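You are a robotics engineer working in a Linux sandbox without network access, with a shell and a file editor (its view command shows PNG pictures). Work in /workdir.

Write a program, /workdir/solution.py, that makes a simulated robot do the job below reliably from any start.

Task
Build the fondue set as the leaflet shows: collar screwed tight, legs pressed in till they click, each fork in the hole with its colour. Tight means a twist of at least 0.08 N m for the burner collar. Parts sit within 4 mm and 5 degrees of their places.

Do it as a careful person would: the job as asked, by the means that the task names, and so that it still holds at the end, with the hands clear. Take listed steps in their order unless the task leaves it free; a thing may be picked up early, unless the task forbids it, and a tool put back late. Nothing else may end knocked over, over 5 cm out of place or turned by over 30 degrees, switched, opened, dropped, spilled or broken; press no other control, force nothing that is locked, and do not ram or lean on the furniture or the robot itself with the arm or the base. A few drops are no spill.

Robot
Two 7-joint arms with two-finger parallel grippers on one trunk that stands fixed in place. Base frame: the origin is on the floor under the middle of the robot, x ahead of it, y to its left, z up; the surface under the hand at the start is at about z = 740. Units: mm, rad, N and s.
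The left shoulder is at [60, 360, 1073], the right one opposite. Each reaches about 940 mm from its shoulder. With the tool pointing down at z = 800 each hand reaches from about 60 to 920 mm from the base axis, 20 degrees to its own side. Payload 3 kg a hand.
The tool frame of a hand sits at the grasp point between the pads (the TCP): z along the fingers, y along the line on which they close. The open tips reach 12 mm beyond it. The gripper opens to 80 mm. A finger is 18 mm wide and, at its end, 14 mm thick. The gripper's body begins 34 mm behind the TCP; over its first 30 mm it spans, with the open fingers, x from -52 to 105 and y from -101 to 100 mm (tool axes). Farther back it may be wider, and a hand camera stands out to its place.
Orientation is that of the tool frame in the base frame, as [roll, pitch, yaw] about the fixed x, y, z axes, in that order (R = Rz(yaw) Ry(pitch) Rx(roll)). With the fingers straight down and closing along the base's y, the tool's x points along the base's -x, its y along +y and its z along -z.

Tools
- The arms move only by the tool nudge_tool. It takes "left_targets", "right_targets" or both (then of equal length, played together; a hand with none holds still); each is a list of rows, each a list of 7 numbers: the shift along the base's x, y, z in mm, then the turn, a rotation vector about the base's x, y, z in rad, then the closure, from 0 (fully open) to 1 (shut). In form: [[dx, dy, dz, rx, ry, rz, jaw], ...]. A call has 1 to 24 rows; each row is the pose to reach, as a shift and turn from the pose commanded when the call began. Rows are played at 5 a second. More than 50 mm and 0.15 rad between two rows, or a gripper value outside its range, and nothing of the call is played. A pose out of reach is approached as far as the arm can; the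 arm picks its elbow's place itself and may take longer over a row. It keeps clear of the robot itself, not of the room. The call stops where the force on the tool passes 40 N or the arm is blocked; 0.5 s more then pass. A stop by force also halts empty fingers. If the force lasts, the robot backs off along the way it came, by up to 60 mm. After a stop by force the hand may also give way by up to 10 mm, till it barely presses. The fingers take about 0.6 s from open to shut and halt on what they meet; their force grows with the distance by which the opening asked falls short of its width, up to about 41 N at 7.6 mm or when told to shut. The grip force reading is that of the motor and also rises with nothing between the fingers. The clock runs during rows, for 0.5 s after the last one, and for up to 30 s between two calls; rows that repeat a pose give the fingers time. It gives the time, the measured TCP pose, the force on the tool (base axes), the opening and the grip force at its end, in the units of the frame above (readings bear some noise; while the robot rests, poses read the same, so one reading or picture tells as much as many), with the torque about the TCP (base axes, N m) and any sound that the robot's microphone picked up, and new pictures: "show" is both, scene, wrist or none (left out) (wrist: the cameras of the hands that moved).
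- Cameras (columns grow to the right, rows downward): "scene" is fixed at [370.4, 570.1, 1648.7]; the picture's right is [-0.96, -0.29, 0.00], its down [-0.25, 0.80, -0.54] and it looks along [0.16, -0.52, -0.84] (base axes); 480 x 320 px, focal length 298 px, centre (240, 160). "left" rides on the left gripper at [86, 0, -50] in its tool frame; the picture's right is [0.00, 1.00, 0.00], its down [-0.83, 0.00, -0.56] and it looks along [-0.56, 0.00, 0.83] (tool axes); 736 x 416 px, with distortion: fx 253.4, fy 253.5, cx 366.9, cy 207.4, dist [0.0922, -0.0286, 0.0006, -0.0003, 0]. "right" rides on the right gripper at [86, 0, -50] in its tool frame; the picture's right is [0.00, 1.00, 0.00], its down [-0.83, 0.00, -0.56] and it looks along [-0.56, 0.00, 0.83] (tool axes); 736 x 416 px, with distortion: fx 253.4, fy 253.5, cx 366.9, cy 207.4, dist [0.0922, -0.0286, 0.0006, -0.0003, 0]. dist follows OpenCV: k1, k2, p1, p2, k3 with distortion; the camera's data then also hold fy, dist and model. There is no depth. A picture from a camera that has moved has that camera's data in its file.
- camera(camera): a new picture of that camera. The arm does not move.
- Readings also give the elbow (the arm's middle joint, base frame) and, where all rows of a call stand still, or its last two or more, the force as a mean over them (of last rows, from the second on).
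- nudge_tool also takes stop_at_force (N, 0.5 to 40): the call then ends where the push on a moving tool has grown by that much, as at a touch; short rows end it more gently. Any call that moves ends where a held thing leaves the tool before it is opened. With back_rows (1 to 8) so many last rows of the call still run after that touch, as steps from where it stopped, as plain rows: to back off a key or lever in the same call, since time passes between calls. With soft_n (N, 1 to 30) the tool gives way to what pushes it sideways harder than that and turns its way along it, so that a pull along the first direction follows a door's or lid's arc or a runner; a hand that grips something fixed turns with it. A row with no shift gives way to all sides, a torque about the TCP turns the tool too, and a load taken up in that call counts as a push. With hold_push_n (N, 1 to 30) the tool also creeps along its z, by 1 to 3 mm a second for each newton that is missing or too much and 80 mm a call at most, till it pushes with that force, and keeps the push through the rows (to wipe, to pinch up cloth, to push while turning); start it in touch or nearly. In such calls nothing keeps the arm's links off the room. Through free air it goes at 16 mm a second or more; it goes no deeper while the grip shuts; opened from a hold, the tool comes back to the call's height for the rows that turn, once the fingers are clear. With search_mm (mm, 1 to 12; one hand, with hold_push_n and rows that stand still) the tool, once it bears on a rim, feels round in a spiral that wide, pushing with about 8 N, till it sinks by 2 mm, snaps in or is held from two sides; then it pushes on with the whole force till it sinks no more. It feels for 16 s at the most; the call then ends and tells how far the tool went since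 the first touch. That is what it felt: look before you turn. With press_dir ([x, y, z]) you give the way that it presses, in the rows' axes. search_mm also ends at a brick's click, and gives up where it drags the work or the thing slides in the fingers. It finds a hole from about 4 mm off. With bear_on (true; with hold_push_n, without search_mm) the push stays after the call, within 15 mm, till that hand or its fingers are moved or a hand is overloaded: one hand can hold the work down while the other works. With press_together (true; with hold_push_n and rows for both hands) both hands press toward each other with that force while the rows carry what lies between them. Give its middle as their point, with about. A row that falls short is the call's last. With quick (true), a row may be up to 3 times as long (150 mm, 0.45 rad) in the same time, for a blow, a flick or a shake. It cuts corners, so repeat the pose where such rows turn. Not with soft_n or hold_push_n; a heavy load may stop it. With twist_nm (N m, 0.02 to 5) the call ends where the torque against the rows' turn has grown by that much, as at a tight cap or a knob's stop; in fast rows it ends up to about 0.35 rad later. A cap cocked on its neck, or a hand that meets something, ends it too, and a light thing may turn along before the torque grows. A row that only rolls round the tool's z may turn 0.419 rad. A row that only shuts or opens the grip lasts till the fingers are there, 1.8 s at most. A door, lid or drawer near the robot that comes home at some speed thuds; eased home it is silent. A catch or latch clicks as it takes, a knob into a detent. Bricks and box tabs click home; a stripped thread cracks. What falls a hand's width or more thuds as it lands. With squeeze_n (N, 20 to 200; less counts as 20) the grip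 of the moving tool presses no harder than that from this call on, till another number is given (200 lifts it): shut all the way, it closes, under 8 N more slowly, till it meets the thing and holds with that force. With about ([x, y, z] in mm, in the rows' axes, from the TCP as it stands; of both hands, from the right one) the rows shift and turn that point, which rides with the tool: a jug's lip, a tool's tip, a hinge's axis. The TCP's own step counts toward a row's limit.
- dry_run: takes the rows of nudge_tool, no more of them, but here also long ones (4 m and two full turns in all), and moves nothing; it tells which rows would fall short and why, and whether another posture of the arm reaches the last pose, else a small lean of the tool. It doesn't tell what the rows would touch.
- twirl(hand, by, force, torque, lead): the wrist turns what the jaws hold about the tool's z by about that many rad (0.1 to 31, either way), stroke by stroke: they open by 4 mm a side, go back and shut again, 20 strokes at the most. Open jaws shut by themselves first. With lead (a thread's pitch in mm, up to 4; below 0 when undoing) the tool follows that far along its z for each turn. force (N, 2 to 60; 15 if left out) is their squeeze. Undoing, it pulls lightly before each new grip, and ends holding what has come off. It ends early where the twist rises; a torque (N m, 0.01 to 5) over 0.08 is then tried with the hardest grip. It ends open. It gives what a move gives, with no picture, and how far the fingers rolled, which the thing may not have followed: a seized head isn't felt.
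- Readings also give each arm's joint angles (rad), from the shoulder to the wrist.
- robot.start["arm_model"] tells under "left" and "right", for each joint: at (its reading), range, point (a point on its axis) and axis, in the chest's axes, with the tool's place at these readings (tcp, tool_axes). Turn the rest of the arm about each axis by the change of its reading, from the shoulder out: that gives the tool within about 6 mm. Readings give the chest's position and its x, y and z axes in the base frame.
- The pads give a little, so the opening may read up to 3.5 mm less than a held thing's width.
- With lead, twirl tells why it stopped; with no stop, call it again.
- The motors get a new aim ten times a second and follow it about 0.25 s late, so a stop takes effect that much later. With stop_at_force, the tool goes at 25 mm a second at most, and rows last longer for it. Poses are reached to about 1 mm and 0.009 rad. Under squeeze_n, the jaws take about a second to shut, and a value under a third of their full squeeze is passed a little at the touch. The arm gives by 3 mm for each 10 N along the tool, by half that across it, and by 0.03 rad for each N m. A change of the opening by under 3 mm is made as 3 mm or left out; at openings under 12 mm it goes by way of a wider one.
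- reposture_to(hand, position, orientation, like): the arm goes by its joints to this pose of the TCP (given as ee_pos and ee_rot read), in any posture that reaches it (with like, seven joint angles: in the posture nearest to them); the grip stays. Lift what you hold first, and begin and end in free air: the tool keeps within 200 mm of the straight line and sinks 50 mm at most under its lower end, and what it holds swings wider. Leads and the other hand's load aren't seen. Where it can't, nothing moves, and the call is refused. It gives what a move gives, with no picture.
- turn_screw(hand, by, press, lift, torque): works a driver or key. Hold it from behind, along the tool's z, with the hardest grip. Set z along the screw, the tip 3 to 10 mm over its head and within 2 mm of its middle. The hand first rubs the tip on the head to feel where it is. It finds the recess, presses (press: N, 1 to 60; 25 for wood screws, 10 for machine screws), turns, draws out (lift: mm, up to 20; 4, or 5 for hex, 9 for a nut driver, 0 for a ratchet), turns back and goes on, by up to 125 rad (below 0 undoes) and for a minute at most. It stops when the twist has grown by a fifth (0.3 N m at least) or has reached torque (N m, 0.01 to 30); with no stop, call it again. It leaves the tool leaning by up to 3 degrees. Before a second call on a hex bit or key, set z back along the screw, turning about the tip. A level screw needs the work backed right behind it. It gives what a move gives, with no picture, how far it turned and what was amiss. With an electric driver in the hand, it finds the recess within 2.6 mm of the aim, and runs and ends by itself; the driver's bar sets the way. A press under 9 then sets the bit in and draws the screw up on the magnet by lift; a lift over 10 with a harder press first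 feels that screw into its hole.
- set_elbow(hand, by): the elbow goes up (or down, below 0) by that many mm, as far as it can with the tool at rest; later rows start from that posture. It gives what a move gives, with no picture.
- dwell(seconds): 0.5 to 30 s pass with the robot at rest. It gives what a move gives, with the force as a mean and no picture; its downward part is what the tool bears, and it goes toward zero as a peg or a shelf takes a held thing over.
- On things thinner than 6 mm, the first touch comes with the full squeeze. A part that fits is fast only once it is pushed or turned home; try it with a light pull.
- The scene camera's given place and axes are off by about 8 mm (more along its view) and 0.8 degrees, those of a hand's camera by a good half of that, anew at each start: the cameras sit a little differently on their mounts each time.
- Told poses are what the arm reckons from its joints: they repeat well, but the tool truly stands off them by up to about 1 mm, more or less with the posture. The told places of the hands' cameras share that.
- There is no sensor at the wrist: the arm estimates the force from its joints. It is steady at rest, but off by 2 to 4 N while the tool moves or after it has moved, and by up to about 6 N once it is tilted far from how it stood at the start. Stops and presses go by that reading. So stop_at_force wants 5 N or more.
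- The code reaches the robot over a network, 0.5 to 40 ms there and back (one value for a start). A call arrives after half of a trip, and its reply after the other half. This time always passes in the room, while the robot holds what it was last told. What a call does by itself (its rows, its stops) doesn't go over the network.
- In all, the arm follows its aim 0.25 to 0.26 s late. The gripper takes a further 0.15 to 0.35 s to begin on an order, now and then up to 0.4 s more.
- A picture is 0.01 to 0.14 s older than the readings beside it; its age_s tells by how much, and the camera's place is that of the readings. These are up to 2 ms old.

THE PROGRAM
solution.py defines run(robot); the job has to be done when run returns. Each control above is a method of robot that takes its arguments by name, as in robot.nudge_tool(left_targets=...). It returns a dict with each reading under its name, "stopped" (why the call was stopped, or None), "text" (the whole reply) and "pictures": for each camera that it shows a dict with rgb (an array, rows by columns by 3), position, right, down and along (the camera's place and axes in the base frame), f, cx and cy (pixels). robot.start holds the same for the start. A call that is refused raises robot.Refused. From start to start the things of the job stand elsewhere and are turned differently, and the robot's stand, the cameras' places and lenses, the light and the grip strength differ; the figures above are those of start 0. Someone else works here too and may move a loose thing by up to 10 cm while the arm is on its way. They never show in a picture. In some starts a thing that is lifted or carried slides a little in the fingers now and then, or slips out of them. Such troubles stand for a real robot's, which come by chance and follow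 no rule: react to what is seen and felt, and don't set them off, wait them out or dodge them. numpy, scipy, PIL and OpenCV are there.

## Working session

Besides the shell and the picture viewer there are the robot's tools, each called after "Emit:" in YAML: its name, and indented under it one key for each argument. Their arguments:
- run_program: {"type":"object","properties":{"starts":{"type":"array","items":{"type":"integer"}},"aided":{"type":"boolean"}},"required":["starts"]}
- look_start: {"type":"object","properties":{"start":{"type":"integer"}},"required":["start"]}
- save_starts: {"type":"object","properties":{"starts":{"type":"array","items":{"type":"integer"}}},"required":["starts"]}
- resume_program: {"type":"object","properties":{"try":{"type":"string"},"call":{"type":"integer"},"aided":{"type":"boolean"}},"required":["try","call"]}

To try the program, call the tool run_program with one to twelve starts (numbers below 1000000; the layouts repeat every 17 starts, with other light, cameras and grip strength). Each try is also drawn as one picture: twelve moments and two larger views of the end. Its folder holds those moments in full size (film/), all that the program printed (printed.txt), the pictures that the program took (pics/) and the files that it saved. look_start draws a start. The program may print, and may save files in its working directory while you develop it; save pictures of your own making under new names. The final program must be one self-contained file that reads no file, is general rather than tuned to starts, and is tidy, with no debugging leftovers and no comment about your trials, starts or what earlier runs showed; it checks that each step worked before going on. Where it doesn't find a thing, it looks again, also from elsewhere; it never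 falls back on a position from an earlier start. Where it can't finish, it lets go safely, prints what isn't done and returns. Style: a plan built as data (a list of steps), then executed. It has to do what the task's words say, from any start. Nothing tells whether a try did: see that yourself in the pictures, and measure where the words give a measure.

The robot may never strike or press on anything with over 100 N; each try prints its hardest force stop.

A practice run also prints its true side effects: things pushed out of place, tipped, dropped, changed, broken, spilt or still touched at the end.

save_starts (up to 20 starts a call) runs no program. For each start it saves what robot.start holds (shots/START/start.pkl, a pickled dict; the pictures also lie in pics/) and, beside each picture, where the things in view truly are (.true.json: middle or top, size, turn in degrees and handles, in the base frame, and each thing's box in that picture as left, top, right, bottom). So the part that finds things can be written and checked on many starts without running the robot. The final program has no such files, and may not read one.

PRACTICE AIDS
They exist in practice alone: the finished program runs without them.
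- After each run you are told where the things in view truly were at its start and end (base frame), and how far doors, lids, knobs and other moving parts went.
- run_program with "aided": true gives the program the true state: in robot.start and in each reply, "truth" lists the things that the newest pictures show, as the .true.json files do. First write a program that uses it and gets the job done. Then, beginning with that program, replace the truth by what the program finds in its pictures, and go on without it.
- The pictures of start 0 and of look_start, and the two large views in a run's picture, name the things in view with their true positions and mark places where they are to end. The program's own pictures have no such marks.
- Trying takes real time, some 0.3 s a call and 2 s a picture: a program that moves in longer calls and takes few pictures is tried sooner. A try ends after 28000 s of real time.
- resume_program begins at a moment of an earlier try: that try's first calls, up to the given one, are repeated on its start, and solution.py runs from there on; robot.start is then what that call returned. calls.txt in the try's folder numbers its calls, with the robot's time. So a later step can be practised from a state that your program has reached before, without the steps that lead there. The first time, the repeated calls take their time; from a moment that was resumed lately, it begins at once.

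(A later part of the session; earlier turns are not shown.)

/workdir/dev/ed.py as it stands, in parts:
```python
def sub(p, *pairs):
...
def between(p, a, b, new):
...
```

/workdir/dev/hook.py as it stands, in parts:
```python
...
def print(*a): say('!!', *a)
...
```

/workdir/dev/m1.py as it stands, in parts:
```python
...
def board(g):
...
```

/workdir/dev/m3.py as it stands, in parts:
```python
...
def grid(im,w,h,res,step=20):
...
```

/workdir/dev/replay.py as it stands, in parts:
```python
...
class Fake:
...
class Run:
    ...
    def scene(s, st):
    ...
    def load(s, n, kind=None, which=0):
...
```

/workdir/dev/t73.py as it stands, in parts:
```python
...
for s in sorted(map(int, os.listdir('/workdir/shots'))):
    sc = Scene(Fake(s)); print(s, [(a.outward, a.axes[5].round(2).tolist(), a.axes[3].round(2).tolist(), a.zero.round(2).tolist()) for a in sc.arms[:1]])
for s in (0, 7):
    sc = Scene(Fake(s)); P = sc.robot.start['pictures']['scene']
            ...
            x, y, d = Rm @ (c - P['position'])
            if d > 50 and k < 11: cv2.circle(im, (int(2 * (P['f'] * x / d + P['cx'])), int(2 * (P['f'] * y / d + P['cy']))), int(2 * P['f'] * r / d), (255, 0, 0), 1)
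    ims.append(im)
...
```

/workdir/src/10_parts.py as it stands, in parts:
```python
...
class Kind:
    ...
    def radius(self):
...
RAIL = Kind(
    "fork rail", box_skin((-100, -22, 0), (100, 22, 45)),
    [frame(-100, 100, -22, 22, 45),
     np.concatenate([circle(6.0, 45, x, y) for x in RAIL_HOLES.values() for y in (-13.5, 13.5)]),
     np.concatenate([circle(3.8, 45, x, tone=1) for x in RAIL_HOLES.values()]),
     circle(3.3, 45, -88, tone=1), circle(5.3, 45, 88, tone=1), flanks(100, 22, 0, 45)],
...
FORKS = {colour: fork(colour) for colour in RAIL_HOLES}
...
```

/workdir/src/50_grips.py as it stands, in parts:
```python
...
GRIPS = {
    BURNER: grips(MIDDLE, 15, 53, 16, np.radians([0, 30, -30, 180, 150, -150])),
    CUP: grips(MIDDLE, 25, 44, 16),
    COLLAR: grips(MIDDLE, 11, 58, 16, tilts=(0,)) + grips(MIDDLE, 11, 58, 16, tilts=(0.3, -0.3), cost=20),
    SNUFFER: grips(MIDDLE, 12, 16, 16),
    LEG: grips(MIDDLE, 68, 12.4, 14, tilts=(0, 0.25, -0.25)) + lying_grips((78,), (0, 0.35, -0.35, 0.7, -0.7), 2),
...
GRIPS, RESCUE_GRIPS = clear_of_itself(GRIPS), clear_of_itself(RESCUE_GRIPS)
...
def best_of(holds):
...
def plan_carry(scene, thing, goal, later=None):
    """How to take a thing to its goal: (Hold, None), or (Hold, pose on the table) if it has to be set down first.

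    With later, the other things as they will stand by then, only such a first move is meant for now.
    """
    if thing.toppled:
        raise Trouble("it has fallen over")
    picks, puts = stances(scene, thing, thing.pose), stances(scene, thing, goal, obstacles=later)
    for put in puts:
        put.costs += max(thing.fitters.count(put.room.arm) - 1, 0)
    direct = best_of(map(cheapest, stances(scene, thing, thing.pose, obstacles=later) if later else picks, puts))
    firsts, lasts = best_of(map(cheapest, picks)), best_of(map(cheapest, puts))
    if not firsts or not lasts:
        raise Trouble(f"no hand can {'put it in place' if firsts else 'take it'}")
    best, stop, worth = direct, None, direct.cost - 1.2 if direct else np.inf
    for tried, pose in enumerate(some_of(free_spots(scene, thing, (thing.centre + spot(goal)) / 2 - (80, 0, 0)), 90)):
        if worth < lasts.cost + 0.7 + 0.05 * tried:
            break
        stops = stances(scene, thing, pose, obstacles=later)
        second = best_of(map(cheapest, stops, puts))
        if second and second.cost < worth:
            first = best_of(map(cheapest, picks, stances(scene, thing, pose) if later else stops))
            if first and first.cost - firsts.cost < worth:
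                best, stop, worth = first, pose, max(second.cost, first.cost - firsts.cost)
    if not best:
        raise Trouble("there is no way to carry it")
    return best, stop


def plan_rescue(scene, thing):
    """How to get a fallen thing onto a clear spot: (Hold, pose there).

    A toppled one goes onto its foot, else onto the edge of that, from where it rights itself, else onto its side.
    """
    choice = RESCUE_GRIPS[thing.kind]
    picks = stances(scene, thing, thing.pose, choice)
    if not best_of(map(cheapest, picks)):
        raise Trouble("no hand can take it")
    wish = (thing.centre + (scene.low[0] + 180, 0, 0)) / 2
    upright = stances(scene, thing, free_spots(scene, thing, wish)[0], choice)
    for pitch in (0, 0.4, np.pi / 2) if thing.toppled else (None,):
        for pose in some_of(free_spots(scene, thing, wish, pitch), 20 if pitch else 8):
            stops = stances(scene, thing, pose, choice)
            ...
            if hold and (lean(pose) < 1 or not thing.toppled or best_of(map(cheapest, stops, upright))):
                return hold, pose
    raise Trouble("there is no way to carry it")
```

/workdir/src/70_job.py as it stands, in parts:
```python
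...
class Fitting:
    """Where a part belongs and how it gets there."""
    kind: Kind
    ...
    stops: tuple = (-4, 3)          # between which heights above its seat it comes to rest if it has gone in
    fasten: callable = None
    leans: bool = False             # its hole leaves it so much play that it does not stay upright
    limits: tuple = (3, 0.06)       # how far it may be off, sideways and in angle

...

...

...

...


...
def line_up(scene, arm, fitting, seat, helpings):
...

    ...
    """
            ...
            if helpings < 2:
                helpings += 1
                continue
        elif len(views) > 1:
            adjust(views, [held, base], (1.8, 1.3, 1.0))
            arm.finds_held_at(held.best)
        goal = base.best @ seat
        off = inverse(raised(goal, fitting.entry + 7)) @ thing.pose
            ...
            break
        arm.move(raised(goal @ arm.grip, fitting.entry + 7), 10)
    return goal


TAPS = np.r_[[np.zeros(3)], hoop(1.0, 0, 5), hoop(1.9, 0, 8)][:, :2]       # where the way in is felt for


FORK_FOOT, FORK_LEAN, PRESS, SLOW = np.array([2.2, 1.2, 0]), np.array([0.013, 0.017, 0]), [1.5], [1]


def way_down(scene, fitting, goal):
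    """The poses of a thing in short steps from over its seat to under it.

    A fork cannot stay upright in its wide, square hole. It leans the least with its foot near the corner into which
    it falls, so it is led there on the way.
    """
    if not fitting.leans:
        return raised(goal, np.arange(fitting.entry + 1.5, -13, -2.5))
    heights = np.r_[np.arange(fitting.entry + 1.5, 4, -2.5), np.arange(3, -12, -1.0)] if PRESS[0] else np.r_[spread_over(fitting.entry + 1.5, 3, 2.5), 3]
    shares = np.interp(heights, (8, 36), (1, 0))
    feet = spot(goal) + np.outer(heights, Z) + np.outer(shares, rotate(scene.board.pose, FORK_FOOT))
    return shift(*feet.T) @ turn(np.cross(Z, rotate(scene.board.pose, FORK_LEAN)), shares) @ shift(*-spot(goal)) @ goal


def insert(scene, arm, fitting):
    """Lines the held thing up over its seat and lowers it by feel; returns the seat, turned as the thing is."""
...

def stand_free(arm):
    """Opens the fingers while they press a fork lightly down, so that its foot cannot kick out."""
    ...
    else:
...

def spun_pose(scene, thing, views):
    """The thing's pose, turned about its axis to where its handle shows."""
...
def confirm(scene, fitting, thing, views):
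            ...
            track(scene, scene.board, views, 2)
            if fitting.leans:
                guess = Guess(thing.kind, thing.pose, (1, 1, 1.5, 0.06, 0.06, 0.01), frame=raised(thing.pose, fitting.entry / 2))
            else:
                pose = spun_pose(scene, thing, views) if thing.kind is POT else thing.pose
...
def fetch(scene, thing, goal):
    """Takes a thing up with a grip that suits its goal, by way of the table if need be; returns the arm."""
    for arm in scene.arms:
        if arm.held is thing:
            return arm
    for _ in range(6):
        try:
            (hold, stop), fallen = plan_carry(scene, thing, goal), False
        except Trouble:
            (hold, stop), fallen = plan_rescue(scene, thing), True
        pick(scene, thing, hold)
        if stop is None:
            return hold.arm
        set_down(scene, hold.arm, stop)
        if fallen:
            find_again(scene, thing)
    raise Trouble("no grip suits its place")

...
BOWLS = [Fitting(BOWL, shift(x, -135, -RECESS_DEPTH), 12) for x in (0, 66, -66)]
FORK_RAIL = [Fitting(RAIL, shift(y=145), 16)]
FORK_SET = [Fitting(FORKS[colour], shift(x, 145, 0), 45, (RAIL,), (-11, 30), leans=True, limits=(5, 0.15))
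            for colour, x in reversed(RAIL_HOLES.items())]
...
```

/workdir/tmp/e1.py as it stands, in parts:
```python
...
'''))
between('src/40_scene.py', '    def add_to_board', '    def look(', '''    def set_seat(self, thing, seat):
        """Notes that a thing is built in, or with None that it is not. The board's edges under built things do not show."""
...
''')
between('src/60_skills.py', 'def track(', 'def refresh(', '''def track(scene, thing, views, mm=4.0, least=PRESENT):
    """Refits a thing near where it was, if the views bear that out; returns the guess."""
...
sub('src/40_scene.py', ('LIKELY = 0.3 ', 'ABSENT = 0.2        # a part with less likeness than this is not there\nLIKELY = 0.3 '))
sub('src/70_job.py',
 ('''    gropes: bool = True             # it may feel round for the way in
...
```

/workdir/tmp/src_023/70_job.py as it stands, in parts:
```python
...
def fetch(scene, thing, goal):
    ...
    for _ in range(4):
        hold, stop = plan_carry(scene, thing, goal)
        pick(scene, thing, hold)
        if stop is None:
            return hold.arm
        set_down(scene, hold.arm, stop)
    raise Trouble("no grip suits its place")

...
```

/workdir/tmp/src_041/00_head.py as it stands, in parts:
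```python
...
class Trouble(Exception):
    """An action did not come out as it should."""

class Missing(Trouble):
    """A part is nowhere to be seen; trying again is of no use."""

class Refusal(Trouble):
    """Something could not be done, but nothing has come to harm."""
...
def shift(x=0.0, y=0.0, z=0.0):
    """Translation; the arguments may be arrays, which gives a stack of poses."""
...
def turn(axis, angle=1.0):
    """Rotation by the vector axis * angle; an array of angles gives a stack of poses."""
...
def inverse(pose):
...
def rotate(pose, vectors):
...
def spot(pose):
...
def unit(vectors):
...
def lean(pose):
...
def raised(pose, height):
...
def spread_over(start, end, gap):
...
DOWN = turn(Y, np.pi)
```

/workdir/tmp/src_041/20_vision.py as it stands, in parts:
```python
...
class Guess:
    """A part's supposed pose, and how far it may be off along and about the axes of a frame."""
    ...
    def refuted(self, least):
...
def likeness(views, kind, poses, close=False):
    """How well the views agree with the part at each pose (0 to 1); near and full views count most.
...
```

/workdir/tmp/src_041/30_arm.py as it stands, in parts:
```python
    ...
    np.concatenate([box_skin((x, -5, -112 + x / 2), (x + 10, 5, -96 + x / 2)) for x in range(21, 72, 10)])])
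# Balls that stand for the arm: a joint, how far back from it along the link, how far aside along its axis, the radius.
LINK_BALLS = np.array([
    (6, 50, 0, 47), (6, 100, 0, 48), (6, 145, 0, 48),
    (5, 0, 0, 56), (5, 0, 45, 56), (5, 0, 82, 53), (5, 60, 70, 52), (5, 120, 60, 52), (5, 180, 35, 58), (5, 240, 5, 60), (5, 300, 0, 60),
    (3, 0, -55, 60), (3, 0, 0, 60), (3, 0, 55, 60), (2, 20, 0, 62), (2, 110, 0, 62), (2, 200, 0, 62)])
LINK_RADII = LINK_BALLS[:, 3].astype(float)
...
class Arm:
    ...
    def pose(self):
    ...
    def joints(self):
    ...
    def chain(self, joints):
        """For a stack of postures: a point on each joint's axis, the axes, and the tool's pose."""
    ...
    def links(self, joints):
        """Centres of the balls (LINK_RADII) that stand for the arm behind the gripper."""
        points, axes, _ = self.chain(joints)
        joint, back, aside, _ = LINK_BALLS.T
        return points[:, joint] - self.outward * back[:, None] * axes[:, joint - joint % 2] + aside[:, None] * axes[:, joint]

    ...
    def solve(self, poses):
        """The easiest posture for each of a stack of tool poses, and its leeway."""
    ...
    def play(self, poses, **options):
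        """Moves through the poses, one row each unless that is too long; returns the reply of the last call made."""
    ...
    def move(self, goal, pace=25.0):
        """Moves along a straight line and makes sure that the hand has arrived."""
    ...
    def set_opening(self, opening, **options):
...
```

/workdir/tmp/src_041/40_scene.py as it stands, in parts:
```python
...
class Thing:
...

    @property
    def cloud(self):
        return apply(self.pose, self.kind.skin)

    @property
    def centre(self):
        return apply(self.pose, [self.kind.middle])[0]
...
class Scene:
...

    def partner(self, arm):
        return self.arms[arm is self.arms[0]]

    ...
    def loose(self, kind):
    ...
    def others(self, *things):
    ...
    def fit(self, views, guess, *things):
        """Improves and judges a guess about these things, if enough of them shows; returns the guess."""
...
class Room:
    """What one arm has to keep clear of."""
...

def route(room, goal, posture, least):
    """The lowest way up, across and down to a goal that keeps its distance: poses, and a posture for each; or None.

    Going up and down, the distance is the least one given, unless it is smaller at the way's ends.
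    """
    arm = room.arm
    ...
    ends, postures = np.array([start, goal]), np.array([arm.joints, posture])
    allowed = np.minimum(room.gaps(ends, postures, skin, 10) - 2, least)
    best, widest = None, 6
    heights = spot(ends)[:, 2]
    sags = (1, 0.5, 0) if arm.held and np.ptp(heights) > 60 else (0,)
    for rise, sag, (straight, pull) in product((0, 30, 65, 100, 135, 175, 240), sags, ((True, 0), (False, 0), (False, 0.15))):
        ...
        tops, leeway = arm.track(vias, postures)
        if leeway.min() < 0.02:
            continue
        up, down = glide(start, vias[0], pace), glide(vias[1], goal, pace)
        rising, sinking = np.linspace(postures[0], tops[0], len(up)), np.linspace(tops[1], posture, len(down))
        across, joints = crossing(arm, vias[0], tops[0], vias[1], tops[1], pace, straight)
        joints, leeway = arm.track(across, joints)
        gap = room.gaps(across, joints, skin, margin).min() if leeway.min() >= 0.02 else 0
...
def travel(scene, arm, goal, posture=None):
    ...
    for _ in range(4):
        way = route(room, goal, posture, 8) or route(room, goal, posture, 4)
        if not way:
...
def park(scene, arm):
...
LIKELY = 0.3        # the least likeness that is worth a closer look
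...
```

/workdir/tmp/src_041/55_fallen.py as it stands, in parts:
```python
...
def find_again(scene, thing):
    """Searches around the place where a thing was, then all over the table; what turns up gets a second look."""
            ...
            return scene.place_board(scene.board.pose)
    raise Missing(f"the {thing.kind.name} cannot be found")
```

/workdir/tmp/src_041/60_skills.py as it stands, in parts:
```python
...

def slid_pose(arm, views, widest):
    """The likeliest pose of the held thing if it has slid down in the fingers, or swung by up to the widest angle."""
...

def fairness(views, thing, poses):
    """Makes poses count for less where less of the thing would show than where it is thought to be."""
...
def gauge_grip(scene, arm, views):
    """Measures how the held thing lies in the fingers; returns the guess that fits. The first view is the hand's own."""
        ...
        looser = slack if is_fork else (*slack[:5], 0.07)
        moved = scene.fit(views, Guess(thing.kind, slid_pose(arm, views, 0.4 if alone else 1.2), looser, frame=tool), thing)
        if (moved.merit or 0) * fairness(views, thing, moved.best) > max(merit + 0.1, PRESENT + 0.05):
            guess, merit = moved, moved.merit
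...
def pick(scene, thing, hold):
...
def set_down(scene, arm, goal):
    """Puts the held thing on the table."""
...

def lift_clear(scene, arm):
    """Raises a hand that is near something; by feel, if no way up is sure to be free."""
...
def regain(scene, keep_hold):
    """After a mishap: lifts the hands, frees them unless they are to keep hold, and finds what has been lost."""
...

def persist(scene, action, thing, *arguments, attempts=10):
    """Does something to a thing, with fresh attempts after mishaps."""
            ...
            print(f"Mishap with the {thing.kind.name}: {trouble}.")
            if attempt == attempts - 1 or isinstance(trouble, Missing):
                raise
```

View /workdir/tmp/a.png

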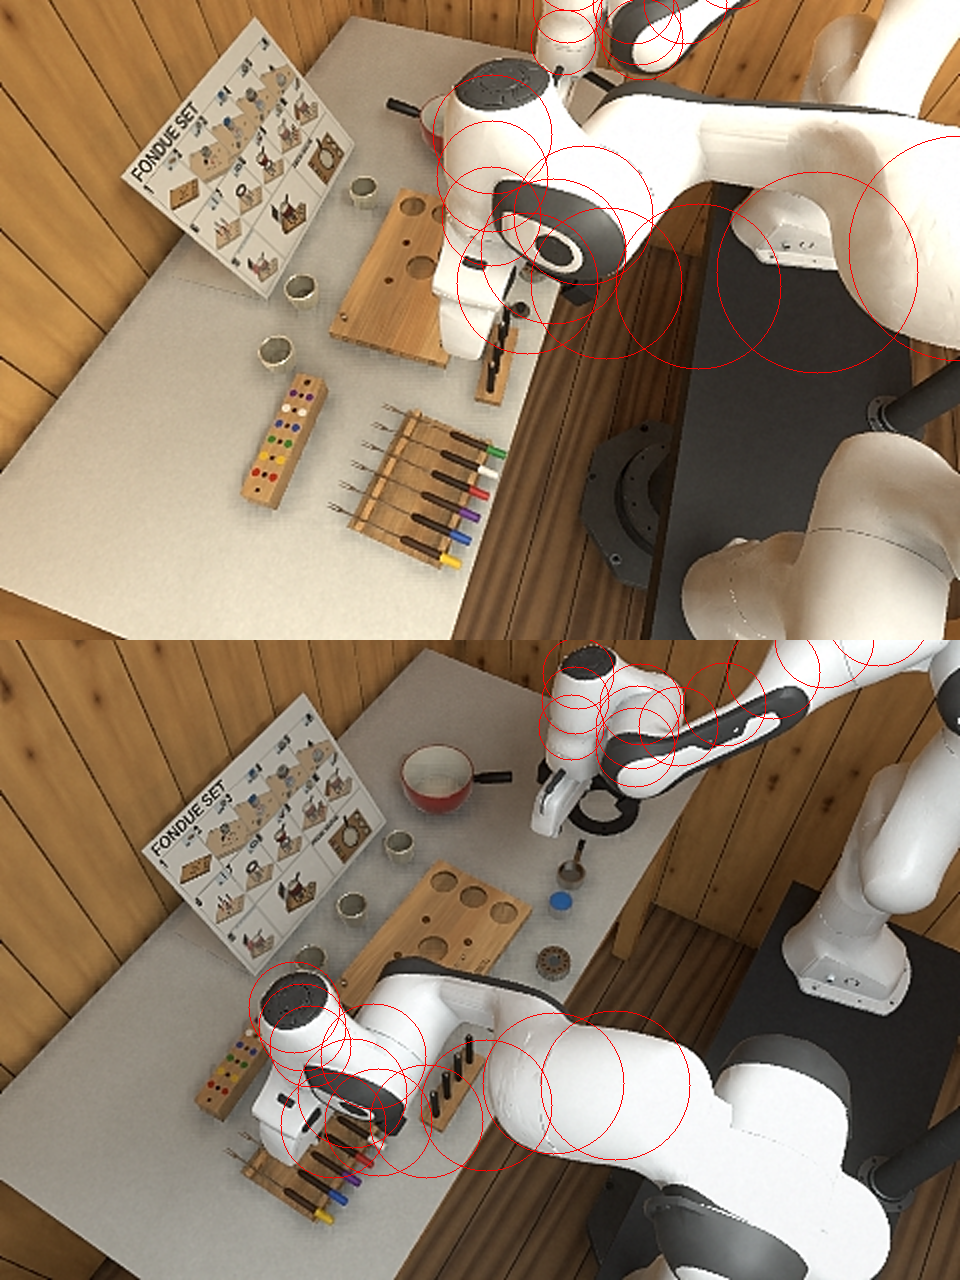

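```bash
cd /workdir; cat dev/ed.py; python3 - <<'E'
import sys; sys.path.insert(0, 'dev')
from ed import sub
sub('src/30_arm.py',
 ("# Balls that stand for the arm: a joint, how far back from it along the link, how far aside along its axis, the radius.",
  "# Balls that stand for an arm: a joint, how far back from it along the link, how far inward along its axis, the radius."),
 ("""        joint, back, aside, _ = LINK_BALLS.T
        return points[:, joint] - self.outward * back[:, None] * axes[:, joint - joint % 2] + aside[:, None] * axes[:, joint]""",
  """        joint, back, inward, _ = LINK_BALLS.T
        return points[:, joint] - self.outward * back[:, None] * axes[:, joint - joint % 2] - self.side * inward[:, None] * axes[:, joint]"""))
E
cd dev; sed -i 's/^for s in sorted.*/for s in (0,):/; s/sc.arms\[:1\]/sc.arms/; s/for s in (0, 7)/for s in (4, 7)/; s/ and k < 11//' t73.py; python3 t73.py; cat fake.py
```

```text
def sub(p, *pairs):
    p = '/workdir/' + p; s = open(p).read()
    for a, b in pairs:
        assert s.count(a) == 1, (p, a, s.count(a))
        s = s.replace(a, b)
    open(p, 'w').write(s)
def between(p, a, b, new):
    p = '/workdir/' + p; s = open(p).read(); i = s.index(a); j = s.index(b, i + 1) if b else len(s)
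    open(p, 'w').write(s[:i] + new + s[j:])
0 [(np.float64(-1.0), [0.31, 0.95, 0.0], [0.33, 0.94, 0.05], [0.2, -0.34, 0.15, 2.39, 0.06, 1.09, 0.31]), (np.float64(1.0), [-0.29, 0.96, -0.0], [-0.31, 0.95, -0.02], [0.2, -0.19, 0.11, 2.48, 0.03, 0.84, 0.3])]
# offline kinematic run of the whole plan on the true layouts
import warnings; warnings.simplefilter("ignore")
from t11 import *
import lib, traceback
class Kin:
    class Refused(Exception): pass
    def __init__(s, sc): s.sc = sc; s.start = sc.robot.start; s.rows = 0; s.width = 0
    def camera(s, camera): return {'pictures': {camera: dict(s.start['pictures'][camera], rgb=np.zeros((8, 8, 3)))}}
    def put(s, arm, pose, q):
        n = arm.name; return {n + '_ee_pos': spot(pose), n + '_ee_rot': Rotation.from_matrix(pose[:3, :3]).as_euler('xyz'), n + '_joint angles': q, 'stopped': None, 'text': ''}
    def nudge_tool(s, **k):
        arm = s.sc.arms['right_targets' in k]; rows = np.array(k[arm.name + '_targets']); assert len(rows) <= 24
        d = np.diff(np.r_[np.zeros((1, 7)), rows], axis=0); R = Rotation.from_rotvec(np.r_[np.zeros((1, 3)), rows[:, 3:6]])
        assert length(d[:, :3]).max() <= 50 and (R[1:] * R[:-1].inv()).magnitude().max() <= .15, (length(d[:, :3]).max(), (R[1:] * R[:-1].inv()).magnitude().max())
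        q = arm.joints; p0 = arm.pose; s.rows += len(rows) + 2.5
        for r in rows[np.unique(np.r_[np.arange(2, len(rows), 3), len(rows) - 1])]:
            P = turn(r[3:6]) @ p0; P[:3, 3] = spot(p0) + r[:3]
            q, l = arm.track(P[None], q[None], 5); q = q[0]
        if l[0] < -0.02: q, l = arm.track(P[None], q[None], 12); q = q[0]
        if l[0] < -0.02: q = np.clip(q, arm.low, arm.high); P = arm.chain(q[None])[2][0]
        out = s.put(arm, P, q); op = 80 * (1 - rows[-1, 6])
        out[arm.name + '_opening'] = (arm.opening if arm.held else s.width) if rows[-1, 6] == 1 else op
        if k.get('hold_push_n') == 30: out['heard'] = 'snap'
        return out
    def reposture_to(s, hand, position, orientation, like):
        arm = s.sc.arms[hand == 'right']; return s.put(arm, arm.pose, np.array(like))
    def twirl(s, hand, **k): return {'text': 'twist at the wrist rose', 'stopped': None, hand + '_opening': 70}
def feel(arm, goal, force=8, pace=4):
    arm.play(glide(arm.pose, raised(goal, {7: 12 + 5.5 * (arm.held is not None and arm.held.kind is COLLAR), 6: 4}.get(force, 0)), 10)); return force != 8
Arm.feel = feel; Scene.fit = lambda sc, v, g, *a: (setattr(g, 'merit', .8), g)[1]; Scene.expose = lambda *a, **k: None; lib.gauge_grip = lambda sc, arm, v: Guess(arm.held.kind, arm.held.pose, (1,) * 6); lib.adjust = lambda *a: None
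lib.way_down = lambda f, goal: raised(goal, np.array([f.entry, 5.5 * (f.kind is COLLAR)]))
lib.TRACE = lambda arm: None
def fa(sc, th): th.lost = False
lib.find_again = fa; lib.spun_pose = lambda sc, th, v: th.pose
out = []
lib.print = lambda *a: out.append('[!! ' + ' '.join(map(str, a)).replace('mishap: ', '') + ']')
_th = lib.take_hold
def th(sc, thing, h):
    sc.robot.width = h.grip.width; k = thing.kind
    out.append(f'{k.name[:3] if k in FORKS.values() else k.name.split()[-1][:3]}{h.arm.name[0].upper()}{h.cost:.1f}' + (f'({np.degrees(np.arccos(-h.grip.pose[2,2])):.0f},{h.grip.pose[2,3]:.0f})' if k in FORKS.values() else ''))
    return _th(sc, thing, h)
lib.take_hold = th
_sd = lib.set_down
def sd(*a): out.append('>'); return _sd(*a)
lib.set_down = sd
_la = lib.look_at
def la(sc, arm, point, earlier=(), *a):
    try: v = _la(sc, arm, point, earlier, *a)
    except Trouble: out.append('[noview]'); raise
    s = point - spot(v.camera); d = length(s)
    ang = np.degrees(np.arccos(abs(unit(s[:2]) @ unit((point - spot(earlier[0].camera))[:2])))) if len(earlier) else 90
    if d > 220 or ang < 50: out.append(f'{{{d:.0f},{ang:.0f}}}')
    return v
lib.look_at = la
def make(n):
    sc = cached(n); sc.robot = Kin(sc)
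    for a in sc.arms: a.robot = sc.robot
    return sc
if __name__ == '__main__':
    for n in map(int, sys.argv[1:]):
        sc = make(n); out.clear(); t0 = time.time()
        try:
            for st in PLAN[1:]: st.action(sc, st.fittings)
            withdraw(sc)
        except Exception as e: out.append('FAILED ' + (str(e) if isinstance(e, Trouble) else traceback.format_exc()[-700:]))
        o = ' '.join(out); sys.stdout.write(f'{n}: {o[o.find("snu"):] if "!!" not in o[:o.find("snu")] else o} | {sc.robot.rows / 5:.0f}s sim {time.time() - t0:.0f}s\n'.replace('leg', '')); sys.stdout.flush()
```

View /workdir/tmp/a.png

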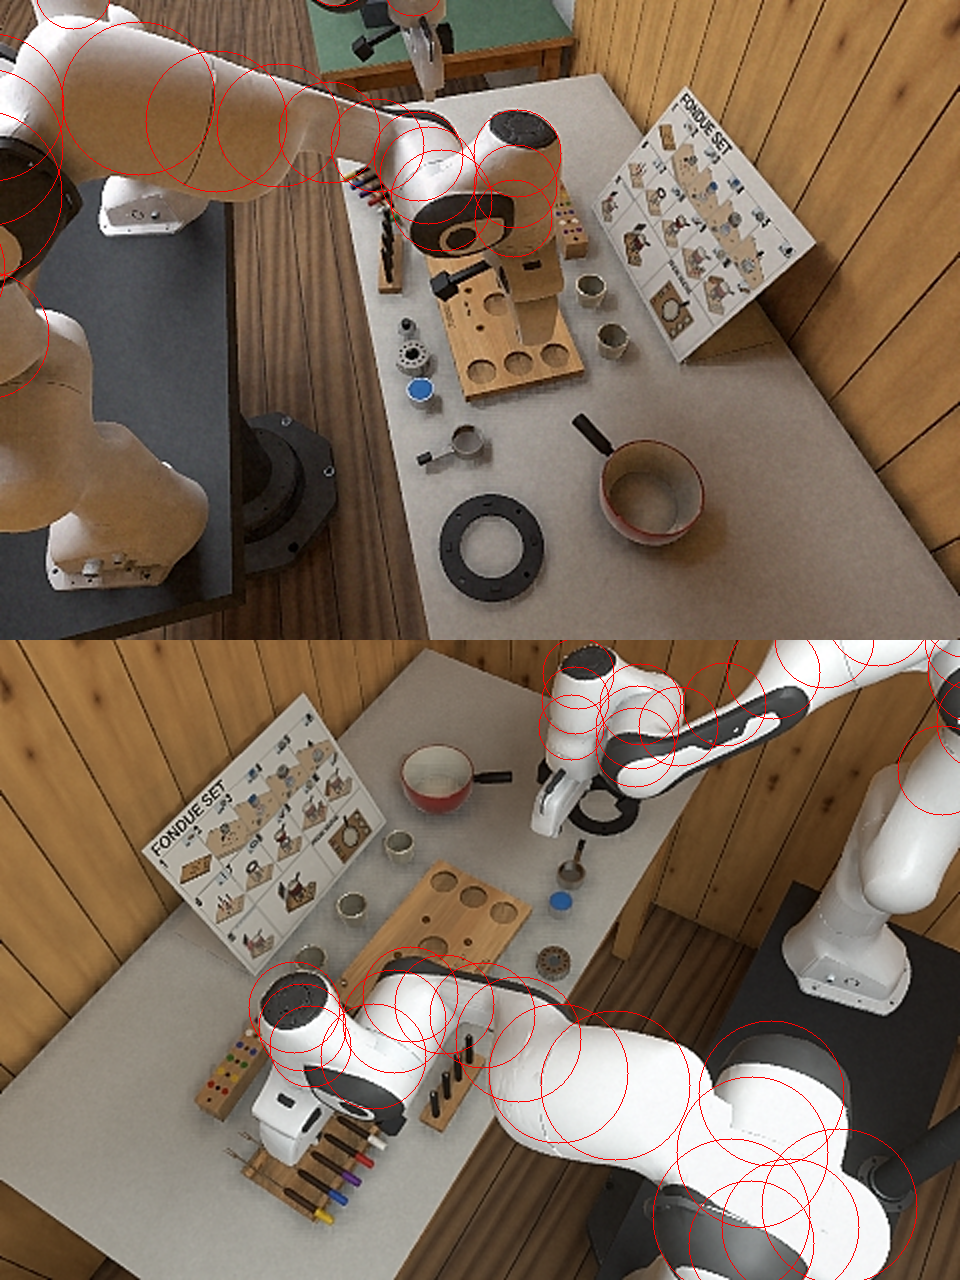

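```bash
cd /workdir; python3 - <<'E'
import sys; sys.path.insert(0, 'dev')
from ed import sub
sub('src/30_arm.py',
 ("""    (6, 50, 0, 47), (6, 100, 0, 48), (6, 145, 0, 48),
    (5, 0, 0, 56), (5, 0, 45, 56),""", """    (6, 50, 0, 47), (6, 100, 0, 48), (6, 145, 0, 48), (5, 0, -15, 54),
    (5, 0, 0, 56), (5, 0, 45, 56),"""))
E
cd dev; cat > t74.py <<'E'
from replay import *
for d in sorted(glob.glob('/workdir/runs/03[35]_*')):
    R = Run(os.path.basename(d)); out = {}
    if 'reads' not in R.log: continue
    fits = R.fits; sc = None; last = None
    for n, rd in sorted(R.log['reads'].items()):
        f = [f for f in fits if f['n'] <= n]
        if not f: continue
        if f[-1] is not last:
            last = f[-1]; sc = R.scene(last['state']); sc.arms[0].readings.update(last['views'][-1]['arms'])
            held = [a.held for a in sc.arms if a.held]
            trees = [(t.kind.name, cKDTree(t.cloud[::3])) for t in sc.others(*held)]
        sc.arms[0].readings.update(rd)
        for arm in sc.arms:
            if arm.pose[2, 3] > 1090: continue
            B = arm.links(arm.joints[None])[0]
            for name, tree in trees + [('table', None)]:
                db = (tree.query(B, distance_upper_bound=120)[0] if tree else B[:, 2] - sc.level) - LINK_RADII
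                key = arm.name[0] + ':' + name.split()[-1]
                if db.min() < min(14, out.get(key, (99,))[0]): out[key] = (round(float(db.min())), int(db.argmin()), n)
    print(os.path.basename(d), out)
E
time python3 t74.py
```

```text
033_start50 {'r:pot': (12, 6, 449)}
033_start51 {'r:pot': (12, 6, 432)}
033_start52 {'l:pot': (1, 6, 456)}
033_start53 {'l:pot': (2, 6, 436)}
033_start54 {}
033_start62 {'r:pot': (10, 6, 571)}
033_start63 {}
033_start65 {}
033_start66 {}
035_start100 {}
035_start89 {'r:pot': (12, 6, 500)}
035_start90 {}
035_start91 {}
035_start92 {'l:pot': (3, 6, 534)}
035_start93 {}
035_start94 {'l:pot': (4, 6, 388)}
035_start95 {'l:pot': (13, 6, 500)}
035_start98 {}
035_start99 {}
real	0m28.221s
user	0m27.629s
sys	0m0.768s
```

```bash
cd /workdir; for d in runs/03[35]_* runs/04[0-3]_*; do awk -v d=$d '/===/{k=$4" "$5} /GRIP changed/{s=$0; gsub(/[][]/," ",s); split(s,a," "); m=a[7]*a[7]+a[8]*a[8]+a[9]*a[9]; if (m>36) print d, k, $0}' $d/log.txt; done | cut -c1-150
```

```text
runs/033_start62 stand leg [274]   GRIP changed [-1.3  -0.11 -4.97] [-0.14  6.05 -0.01] op 10.8
runs/035_start100 purple fork [941]   GRIP changed [-0.06  0.1  -0.14] [0.02 8.08 0.05] op 10.6
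runs/035_start92 pickle bowl [539]   GRIP changed [-0.95 -0.37  1.36] [ 5.93 -0.14  1.55] op 5.0
runs/035_start98 snuffer t=388 [179]   GRIP changed [ 1.46  0.13 -1.56] [  0.49 -11.42  -0.24] op 53.4
runs/035_start98 pickle bowl [481]   GRIP changed [ 1.82  0.07 -1.66] [ 0.07 -9.98 -0.03] op 53.4
```

```bash
cd /workdir; cp -r src tmp/src_043; python3 - <<'E'
import sys; sys.path.insert(0, 'dev')
from ed import sub, between
sub('src/00_head.py',
 ('''class Missing(Trouble):
    """A part is nowhere to be seen; trying again is of no use."""''', '''class Hopeless(Trouble):
    """Trying again is of no use as things stand."""'''))
sub('src/55_fallen.py', ('raise Missing(', 'raise Hopeless('))
sub('src/40_scene.py',
 ('''def route(room, goal, posture, least):''', '''def route(room, goal, posture, in_need=False):'''),
 ('''    Going up and down, the distance is the least one given, unless it is smaller at the way's ends.
''', '''    In need, it may pass things more closely, run at a slant, and turn the tool where a joint would reach its limit.
'''),
 ('''skin, 10) - 2, least)''', '''skin, 10) - 2, 4 if in_need else 8)'''),
 ('''if arm.held and np.ptp(heights) > 60 else (0,)''', '''if (arm.held or in_need) and np.ptp(heights) > 60 else (0,)'''),
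 ('''        if leeway.min() < 0.02:
            continue
''', '''        if leeway.min() < 0.02:
            if not in_need:
                continue
            tops = np.clip(tops, arm.low + 0.1, arm.high - 0.1)
            vias[leeway < 0.02] = arm.chain(tops)[2][leeway < 0.02]
'''),
 ('''route(room, goal, posture, 8) or route(room, goal, posture, 4)''', '''route(room, goal, posture) or route(room, goal, posture, in_need=True)'''),
 ('''    def partner(self, arm):
''', '''    @property
    def time(self):
        return self.arms[0].readings["t"]

    def partner(self, arm):
'''))
sub('src/50_grips.py',
 ('''        raise Trouble("it has fallen over")''', '''        raise Refusal("it has fallen over")'''),
 ('''    if not firsts or not lasts:
        raise Trouble(f"no hand can {'put it in place' if firsts else 'take it'}")
''', '''    if not lasts:
        raise Hopeless("no hand can put it in place")
    if not firsts:
        raise Refusal("no hand can take it")
'''),
 ('''    if not best:
        raise Trouble("there is no way to carry it")''', '''    if not best:
        raise Refusal("there is no way to carry it")'''),
 ('''onto a clear spot: (Hold, pose there).''', '''onto a clear spot: (Hold, pose there), or None.'''),
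 ('''    if not best_of(map(cheapest, picks)):
        raise Trouble("no hand can take it")
''', '''    if not best_of(map(cheapest, picks)):
        return None
'''),
 ('''                return hold, pose
    raise Trouble("there is no way to carry it")
''', '''                return hold, pose
    return None
'''))
between('src/60_skills.py', 'def slid_pose', 'def fairness', '''def slid_pose(arm, views, widest, farthest):
    """The likeliest pose of the held thing if it has slid down in the fingers, swung by up to the widest angle
    and slid toward the fingertips by up to the farthest way."""
    ranges = np.arange(-6, 36, 1.5), np.arange(-widest, widest, 0.02), np.arange(0, farthest + 1, 2)
    drop, swing, ahead = (grid.ravel() for grid in np.meshgrid(*ranges))
    slides = np.outer(drop, unit(-arm.pose[2, :3] * (1, 0, 1))) + np.outer(ahead, Z)
    poses = arm.pose @ shift(*slides.T) @ turn(Y, swing) @ inverse(arm.grip)
    return poses[np.argmax(likeness(views, arm.held.kind, poses, close=True) * fairness(views, arm.held, poses))]


''')
sub('src/60_skills.py',
 ('''        moved = scene.fit(views, Guess(thing.kind, slid_pose(arm, views, 0.4 if alone else 1.2), looser, frame=tool), thing)
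''', '''        slid = slid_pose(arm, views, 0.4 if alone else 1.2, 10 * is_fork)
        moved = scene.fit(views, Guess(thing.kind, slid, looser, frame=tool), thing)
'''),
 ('''def lift_clear(scene, arm):''', '''def rescue(scene, thing):
    """Moves a thing that lies badly to a clear spot or, if no hand can do that, a loose part that lies close to it."""
    tree = cKDTree(thing.cloud)
    gaps = {part: tree.query(part.cloud)[0].min() for part in scene.things if part.seat is None and part.kind in GRIPS}
    for part in sorted(gaps, key=gaps.get):
        if gaps[part] < 40 and (plan := plan_rescue(scene, part)):
            hold, stop = plan
            pick(scene, part, hold)
            set_down(scene, hold.arm, stop)
            return find_again(scene, part)
    raise Hopeless("no hand can take it")


def lift_clear(scene, arm):'''),
 ('''def persist(scene, action, thing, *arguments, attempts=10):''', '''PATIENCE = 5400.0       # s after which nothing is tried a second time


def persist(scene, action, thing, *arguments, attempts=10):'''),
 ('''isinstance(trouble, Missing):''', '''isinstance(trouble, Hopeless) or scene.time > PATIENCE:'''))
sub('src/70_job.py',
 ('''    fasten: callable = None
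''', '''    fasten: callable = None
    settle: callable = None         # the last touch before the fingers leave it
'''),
 ('''                helpings += 1
                continue
''', '''                helpings += 1
                continue
            if fitting.leans and held.refuted(LIKELY) and len(thing.fitters) < 3:
                regain(scene, keep_hold=False)
                raise Trouble("it cannot be made out in the fingers")
'''),
 ('''            break
        arm.move(raised(goal @ arm.grip, fitting.entry + 7), 10)
''', '''            break
        if lean(off) > 0.15:
            raise Trouble("it has swung in the fingers")
        arm.move(raised(goal @ arm.grip, fitting.entry + 7), 10)
'''),
 ('''[:, :2]       # where the way in is felt for


FORK_FOOT, FORK_LEAN, PRESS, SLOW = np.array([2.2, 1.2, 0]), np.array([0.013, 0.017, 0]), [1.5], [1]
''', '''[:, :2]       # where the way in is felt for
CORNER = np.array([-1.0, 1.0, 0.0])     # the way, in the board's frame, in which the forks are made to lean
'''),
 ('''    heights = np.r_[np.arange(fitting.entry + 1.5, 4, -2.5), np.arange(3, -12, -1.0)] if PRESS[0] else np.r_[spread_over(fitting.entry + 1.5, 3, 2.5), 3]
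    shares = np.interp(heights, (8, 36), (1, 0))
    feet = spot(goal) + np.outer(heights, Z) + np.outer(shares, rotate(scene.board.pose, FORK_FOOT))
    return shift(*feet.T) @ turn(np.cross(Z, rotate(scene.board.pose, FORK_LEAN)), shares) @ shift(*-spot(goal)) @ goal
''', '''    heights, corner = np.r_[spread_over(fitting.entry + 1.5, 3, 2.5), 3], rotate(scene.board.pose, CORNER)
    shares = np.interp(heights, (8, 36), (1, 0))
    feet = spot(goal) + np.outer(heights, Z) + np.outer(shares, 2.4 * corner)
    return shift(*feet.T) @ turn(np.cross(Z, 0.013 * corner), shares) @ shift(*-spot(goal)) @ goal
'''),
 ('''    """The poses of a thing in short steps from over its seat to under it.

    A fork cannot stay upright in its wide, square hole. It leans the least with its foot near the corner into which
    it falls, so it is led there on the way.
''', '''    """The poses of a thing in short steps from over its seat to under it.

    A fork cannot stay upright in its wide, square hole. It leans the least with its foot near the corner into which
    it falls, so it is led there, and stops just short of the bottom.
'''),
 ('''        try:
            (hold, stop), fallen = plan_carry(scene, thing, goal), False
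        except Trouble:
            (hold, stop), fallen = plan_rescue(scene, thing), True
''', '''        try:
            hold, stop = plan_carry(scene, thing, goal)
        except Refusal:
            rescue(scene, thing)
            continue
'''),
 ('''        set_down(scene, hold.arm, stop)
        if fallen:
            find_again(scene, thing)
''', '''        set_down(scene, hold.arm, stop)
'''),
 ('''        if fitting.leans:
            stand_free(arm)
''', '''        if fitting.settle:
            fitting.settle(scene, arm)
'''),
 ('''[Fitting(RAIL, shift(y=145), 16)]''', '''[Fitting(RAIL, shift(y=145), 16, settle=take_up_play)]'''),
 ('''(-11, 30), leans=True, limits''', '''(0, 30), settle=stand_free, leans=True, limits'''),
 ('''    for arm in scene.arms:
        with suppress(Trouble):
            park(scene, arm)''', '''    for arm in scene.arms * 3:
        with suppress(Trouble):
            park(scene, arm)'''))
between('src/70_job.py', 'def stand_free', 'def spun_pose', '''def take_up_play(scene, arm):
    """Pushes the rail against its pins the way the forks will push it, so that it cannot shift under those that stand."""
    arm.play(shift(*np.outer((0.8, 1.7, 1.7, 1.7), rotate(scene.board.pose, CORNER)).T) @ arm.pose)


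def stand_free(scene, arm):
    """Opens the fingers while they press a fork lightly down, so that its foot cannot kick out."""
    arm.play(raised(arm.pose, -np.array([1.5, 3, 4, 5, 5])))
    fork_, arm.held = arm.held, None
    arm.set_opening(arm.opening + 24)
    arm.held = fork_


''')
E
grep -n "Missing\|FORK_FOOT\|TRACE" src/*.py; cd dev; cat > t75.py <<'E'
from replay import *
R = Run('043_start112')
n, st = R.log['states']['r559']
sc = R.scene(st)
for k in sorted(R.log['reads']):
    if k <= 559: sc.arms[0].readings.update(R.log['reads'][k])
arm = sc.arms[1]; room = Room(sc, arm, sc.others(arm.held))
goal = shift(370, max(620 * arm.side, sc.low[1] + 190), sc.level + 360) @ DOWN; posture = arm.solve(goal[None])[0][0]
print(route(room, goal, posture) is None); p, q = route(room, goal, posture, True); print(np.c_[spot(p), q])
# rescue of start 109
R = Run('043_start109'); n, st = R.log['states']['r239']; sc = R.scene(st)
for k in sorted(R.log['reads']):
    if k <= 239: sc.arms[0].readings.update(R.log['reads'][k])
import lib
lib.pick = lambda sc, part, hold: print('pick', part.kind.name, hold.arm.name, hold.cost)
lib.set_down = lambda sc, arm, stop: print('stop', spot(stop))
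lib.find_again = lambda *a: None
rescue(sc, sc.loose(FORKS['blue'])[0])
R = Run('043_start112')
for n in (417, 423):
    f, sc, V, kind, th = R.load(n, 'fork', 0); arm = next(a for a in sc.arms if a.held)
    g = gauge_grip(sc, arm, [None] + V); print(g.merit, arm.held.centre, np.degrees(lean(arm.held.pose)))
print('t' in Fake().start)
E
python3 t75.py
```

```text
True
[[ 580.3  -122.9   882.6     0.6     0.32   -0.19    2.21    0.44    0.52    1.89]
 [ 580.3  -122.9   882.6     0.65    0.33   -0.23    2.21    0.47    0.53    1.87]
 [ 580.3  -122.9   882.6     0.69    0.33   -0.27    2.21    0.49    0.54    1.85]
 [ 577.8  -127.45  885.19    0.69    0.32   -0.28    2.22    0.5     0.54    1.82]
 [ 570.29 -141.1   892.94    0.62    0.27   -0.23    2.27    0.46    0.54    1.75]
 [ 560.27 -159.29  903.29    0.53    0.2    -0.17    2.32    0.44    0.55    1.65]
 [ 550.26 -177.49  913.63    0.46    0.14   -0.13    2.37    0.42    0.56    1.55]
 [ 540.24 -195.68  923.98    0.4     0.08   -0.1     2.42    0.4     0.57    1.44]
 [ 530.23 -213.88  934.32    0.35    0.02   -0.08    2.46    0.39    0.59    1.32]
 [ 520.21 -232.07  944.67    0.3    -0.04   -0.07    2.5     0.38    0.62    1.21]
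 [ 510.2  -250.27  955.01    0.26   -0.1    -0.06    2.54    0.36    0.65    1.1 ]
 [ 500.19 -268.46  965.36    0.21   -0.16   -0.05    2.57    0.34    0.68    1.  ]
 [ 490.17 -286.66  975.7     0.17   -0.21   -0.05    2.6     0.32    0.71    0.89]
 [ 480.16 -304.85  986.05    0.12   -0.27   -0.04    2.63    0.3     0.75    0.78]
 [ 470.14 -323.05  996.39    0.07   -0.33   -0.04    2.65    0.27    0.78    0.67]
 [ 460.13 -341.24 1006.74    0.02   -0.38   -0.03    2.66    0.25    0.82    0.56]
 [ 450.11 -359.44 1017.08   -0.03   -0.43   -0.03    2.68    0.22    0.87    0.45]
 [ 440.1  -377.63 1027.43   -0.08   -0.48   -0.03    2.68    0.19    0.91    0.34]
 [ 430.09 -395.83 1037.77   -0.13   -0.52   -0.02    2.69    0.17    0.96    0.23]
 [ 420.07 -414.02 1048.11   -0.18   -0.56   -0.02    2.69    0.14    1.      0.12]
 [ 410.06 -432.22 1058.46   -0.23   -0.59   -0.02    2.68    0.11    1.04    0.01]
 [ 400.04 -450.41 1068.8    -0.28   -0.62   -0.01    2.67    0.08    1.08   -0.1 ]
 [ 390.03 -468.61 1079.15   -0.33   -0.65   -0.01    2.66    0.06    1.12   -0.21]
 [ 380.01 -486.8  1089.49   -0.39   -0.66   -0.      2.64    0.03    1.16   -0.33]
 [ 372.5  -500.45 1097.25   -0.42   -0.67   -0.      2.63    0.01    1.19   -0.41]
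 [ 370.   -505.   1099.84   -0.44   -0.68   -0.      2.62   -0.      1.19   -0.44]
 [ 370.   -505.   1099.84   -0.44   -0.68   -0.      2.62   -0.      1.19   -0.44]
 [ 370.   -505.   1099.84   -0.44   -0.68   -0.      2.62   -0.      1.19   -0.44]
 [ 370.   -505.   1099.84   -0.44   -0.68   -0.      2.62   -0.      1.19   -0.44]]
pick yellow fork left 1.1913339018907767
stop [785.   422.5  746.01]
0.22435895145196127 [484.24 186.66 963.03] 0.5106202186733172
0.5935453200847863 [486.31 186.74 964.23] 14.263336593786502
True
```

```bash
cd /workdir/dev; sed -i 's/^lib.way_down = .*/lib.way_down = lambda sc, f, goal: raised(goal, np.array([f.entry, 5.5 * (f.kind is COLLAR) + 3 * f.leans]))/; /^lib.TRACE/d' fake.py; cat t11.py | head -30; export OMP_NUM_THREADS=1 OPENBLAS_NUM_THREADS=1; (timeout 560 python3 fake.py 1 7 4 15 > ../tmp/f1.txt 2>&1 &); timeout 560 python3 fake.py 2 9 3 11 > ../tmp/f2.txt 2>&1; sleep 5; cat ../tmp/f1.txt ../tmp/f2.txt
```

```text
# offline planner test on true layouts
from lib import *
class Fake:
    class Refused(Exception): pass
    def __init__(s, n): s.start = pickle.load(open(f'/workdir/shots/{n}/start.pkl', 'rb'))
def world(n):
    sc = Scene(Fake(n)); V, T = dataset(n)
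    sc.low, sc.high = table_outline(V[:8], 740); sc.floor = 740
    sc.things = [Thing(*truth_pose(t)) for t in T if t['name'] not in ('stand leg','burner collar')]
    sc.board = [t for t in sc.things if t.kind is BOARD][0]; sc.board.seat = np.eye(4)
    for k in (COLLAR, LEAFLET, LEG_BLOCK): sc.expose(V[:8]); sc.things.append(Thing(k, search(V[:8], k, shift(z=740) @ k.rests[0], sc.low + 10, sc.high - 30, 1)[0][1]))
    sc.things += [Thing(LEG, sc.things[-1].pose @ h) for h in BLOCK_HOLES]
    racks = np.array([sc.loose(kind)[0].pose for kind in FORKS.values()]) @ inverse(FORK_IN_RACK)
    sc.things.append(Thing(FORK_RACK, shift(*np.median(spot(racks), 0)) @ turn(Z, np.median(heading(racks)))))
    return sc
def cached(n):
    f = f'/workdir/tmp/world{n}.pkl'
    if not os.path.exists(f):
        sc = world(n); pickle.dump((sc.low, sc.high, [(t.kind.name, t.pose) for t in sc.things]), open(f, 'wb'))
    sc = Scene(Fake(n)); sc.low, sc.high, L = pickle.load(open(f, 'rb')); sc.floor = 740
    K = {k.name: k for k in list(globals().values()) + list(FORKS.values()) if isinstance(k, Kind)}
    sc.things = [Thing(K[a], p) for a, p in L]; sc.board = [t for t in sc.things if t.kind is BOARD][0]; sc.board.seat = np.eye(4)
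    return sc
if __name__ == '__main__':
  for n in map(int, sys.argv[1:]):
    sc = cached(n); out = f'{n}:'; t0 = time.time()
    import lib
    def pk(sc, th, h): globals()['cur'] = th, h
    def sd(sc, arm, stop): global out; cur[0].pose = stop; out += f' <{cur[0].kind.name[:4]}{arm.name[0].upper()}{cur[1].cost:.1f} {spot(stop)[0]:.0f},{spot(stop)[1]:.0f}>'
    lib.pick, lib.set_down = pk, sd
1: snuL0.3 bowR0.5 > L0.3 L0.3 L0.3 L0.5 {260,90} {260,90} rinR0.4 potR0.6 {360,87} bowR0.7 bowR0.9 bowL1.3 raiL4.5 purL3.8(74,150) > purL1.8(74,200) {360,75} whiL3.8(74,150) > whiL1.6(74,200) {280,60} bluL2.7(74,200) {280,60} greL2.2(74,204) {360,60} yelL0.3(74,153) {360,60} redL0.4(74,138) {360,75} {260,90} {260,90} {260,89} {260,90} | 982s sim 62s
7: snuL0.5 bowR1.7 > L0.4 L0.5 L0.3 L0.4 {260,90} {260,90} rinR0.4 potR0.9 {280,89} bowR0.9 bowR1.3 bowL1.4 raiL4.3 purL2.7(74,200) > purL2.1(74,200) {360,73} whiL2.8(74,200) > whiL2.1(74,200) {360,73} bluL2.8(74,200) > bluL2.0(74,200) {280,73} greL1.4(74,204) {360,73} yelL0.9(74,153) {360,62} redL0.8(74,153) {360,77} {260,90} {260,90} {260,88} {260,90} | 1011s sim 60s
4: snuR0.4 bowR1.0 > raiL4.2 > R0.5 R0.5 R0.4 R0.5 {260,90} {260,90} rinR0.3 potR0.8 {360,88} bowR0.8 bowR1.2 bowL1.8 raiL4.0 purL3.1(74,150) > purL1.8(74,200) {360,75} whiL4.2(74,150) > whiL1.8(74,200) {280,60} bluL3.1(74,150) > bluL1.7(74,200) {280,60} greL1.3(74,204) {360,60} yelL0.7(74,138) {360,60} redL0.5(74,153) {360,75} {260,90} {260,90} {260,84} {260,90} | 989s sim 59s
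15: snuR0.4 bowR1.0 > bowR1.1 > bowL1.3 > raiL0.9 > R0.4 R0.4 R0.4 R0.4 {260,90} {260,90} rinR0.4 potR0.9 {280,87} bowR0.9 bowR1.1 bowR0.4 raiL4.4 purL3.0(74,150) > purL1.8(74,200) {360,76} whiL3.1(74,150) > whiL1.7(74,200) {280,61} bluL3.1(74,150) > bluL1.7(74,200) {280,61} greL1.3(74,204) {360,58} yelL0.6(74,138) {360,58} redL0.4(74,153) {360,73} {260,90} {260,90} {260,84} {260,90} | 1021s sim 55s
2: snuR0.5 bowR1.7 > L0.4 L0.5 L0.3 L0.4 {260,90} {260,90} rinR0.4 potR0.9 {280,87} bowR0.9 bowR1.3 bowL1.4 raiL4.7 purL3.4(74,150) > purL2.0(74,200) {360,75} whiL2.8(74,200) {360,75} bluL2.6(74,200) {360,75} greL1.0(74,204) {360,60} yelL0.6(74,153) {360,60} redL0.4(74,153) {360,75} {260,90} {260,90} {260,89} {260,90} | 922s sim 51s
9: snuR0.9 bowR0.6 > L0.3 L0.3 L0.5 L0.7 {260,90} {260,90} rinR0.4 potR0.5 {360,87} bowR0.8 bowR1.0 bowL0.8 raiL4.1 purL5.2(74,150) > purL1.6(74,200) {360,75} whiL3.9(74,150) > whiL1.6(74,200) {280,60} bluL5.6(90,150) > bluL1.6(74,200) {280,60} greR2.2(74,204) {280,73} yelL1.6(74,138) {360,60} redR1.6(74,153) {360,73} {260,90} {260,90} {260,83} {260,90} | 1000s sim 71s
3: snuR0.5 bowR1.0 > bowR1.1 > R0.4 R0.4 R0.4 R0.3 {260,90} {260,90} rinR0.4 potR0.9 {360,89} bowR0.9 bowR1.1 bowR1.2 raiL4.2 purL2.8(74,200) > purL1.7(74,200) {360,76} whiL4.0(74,150) > whiL1.7(74,200) {280,61} bluL2.7(74,200) {280,61} greL8.4(119,150) > greL1.7(74,200) {360,59} yelL0.5(74,153) {360,59} redL0.6(74,153) {360,74} {260,90} {260,90} {260,88} {260,90} | 1009s sim 58s
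11: snuR0.4 bowR1.0 > raiL0.9 > R0.5 R0.5 L0.4 R0.4 {260,90} {260,90} rinR0.4 potR0.6 {280,87} bowR1.6 bowR0.9 bowL1.9 raiL4.4 purL2.9(74,200) {360,75} whiL3.8(74,200) > whiL1.8(74,200) {360,60} bluL2.8(74,150) > bluL1.7(74,200) {280,60} greL1.2(74,204) {360,60} yelL0.4(74,153) {360,60} redL0.4(74,153) {360,75} {260,90} {260,90} {260,84} {260,90} | 994s sim 53s
```

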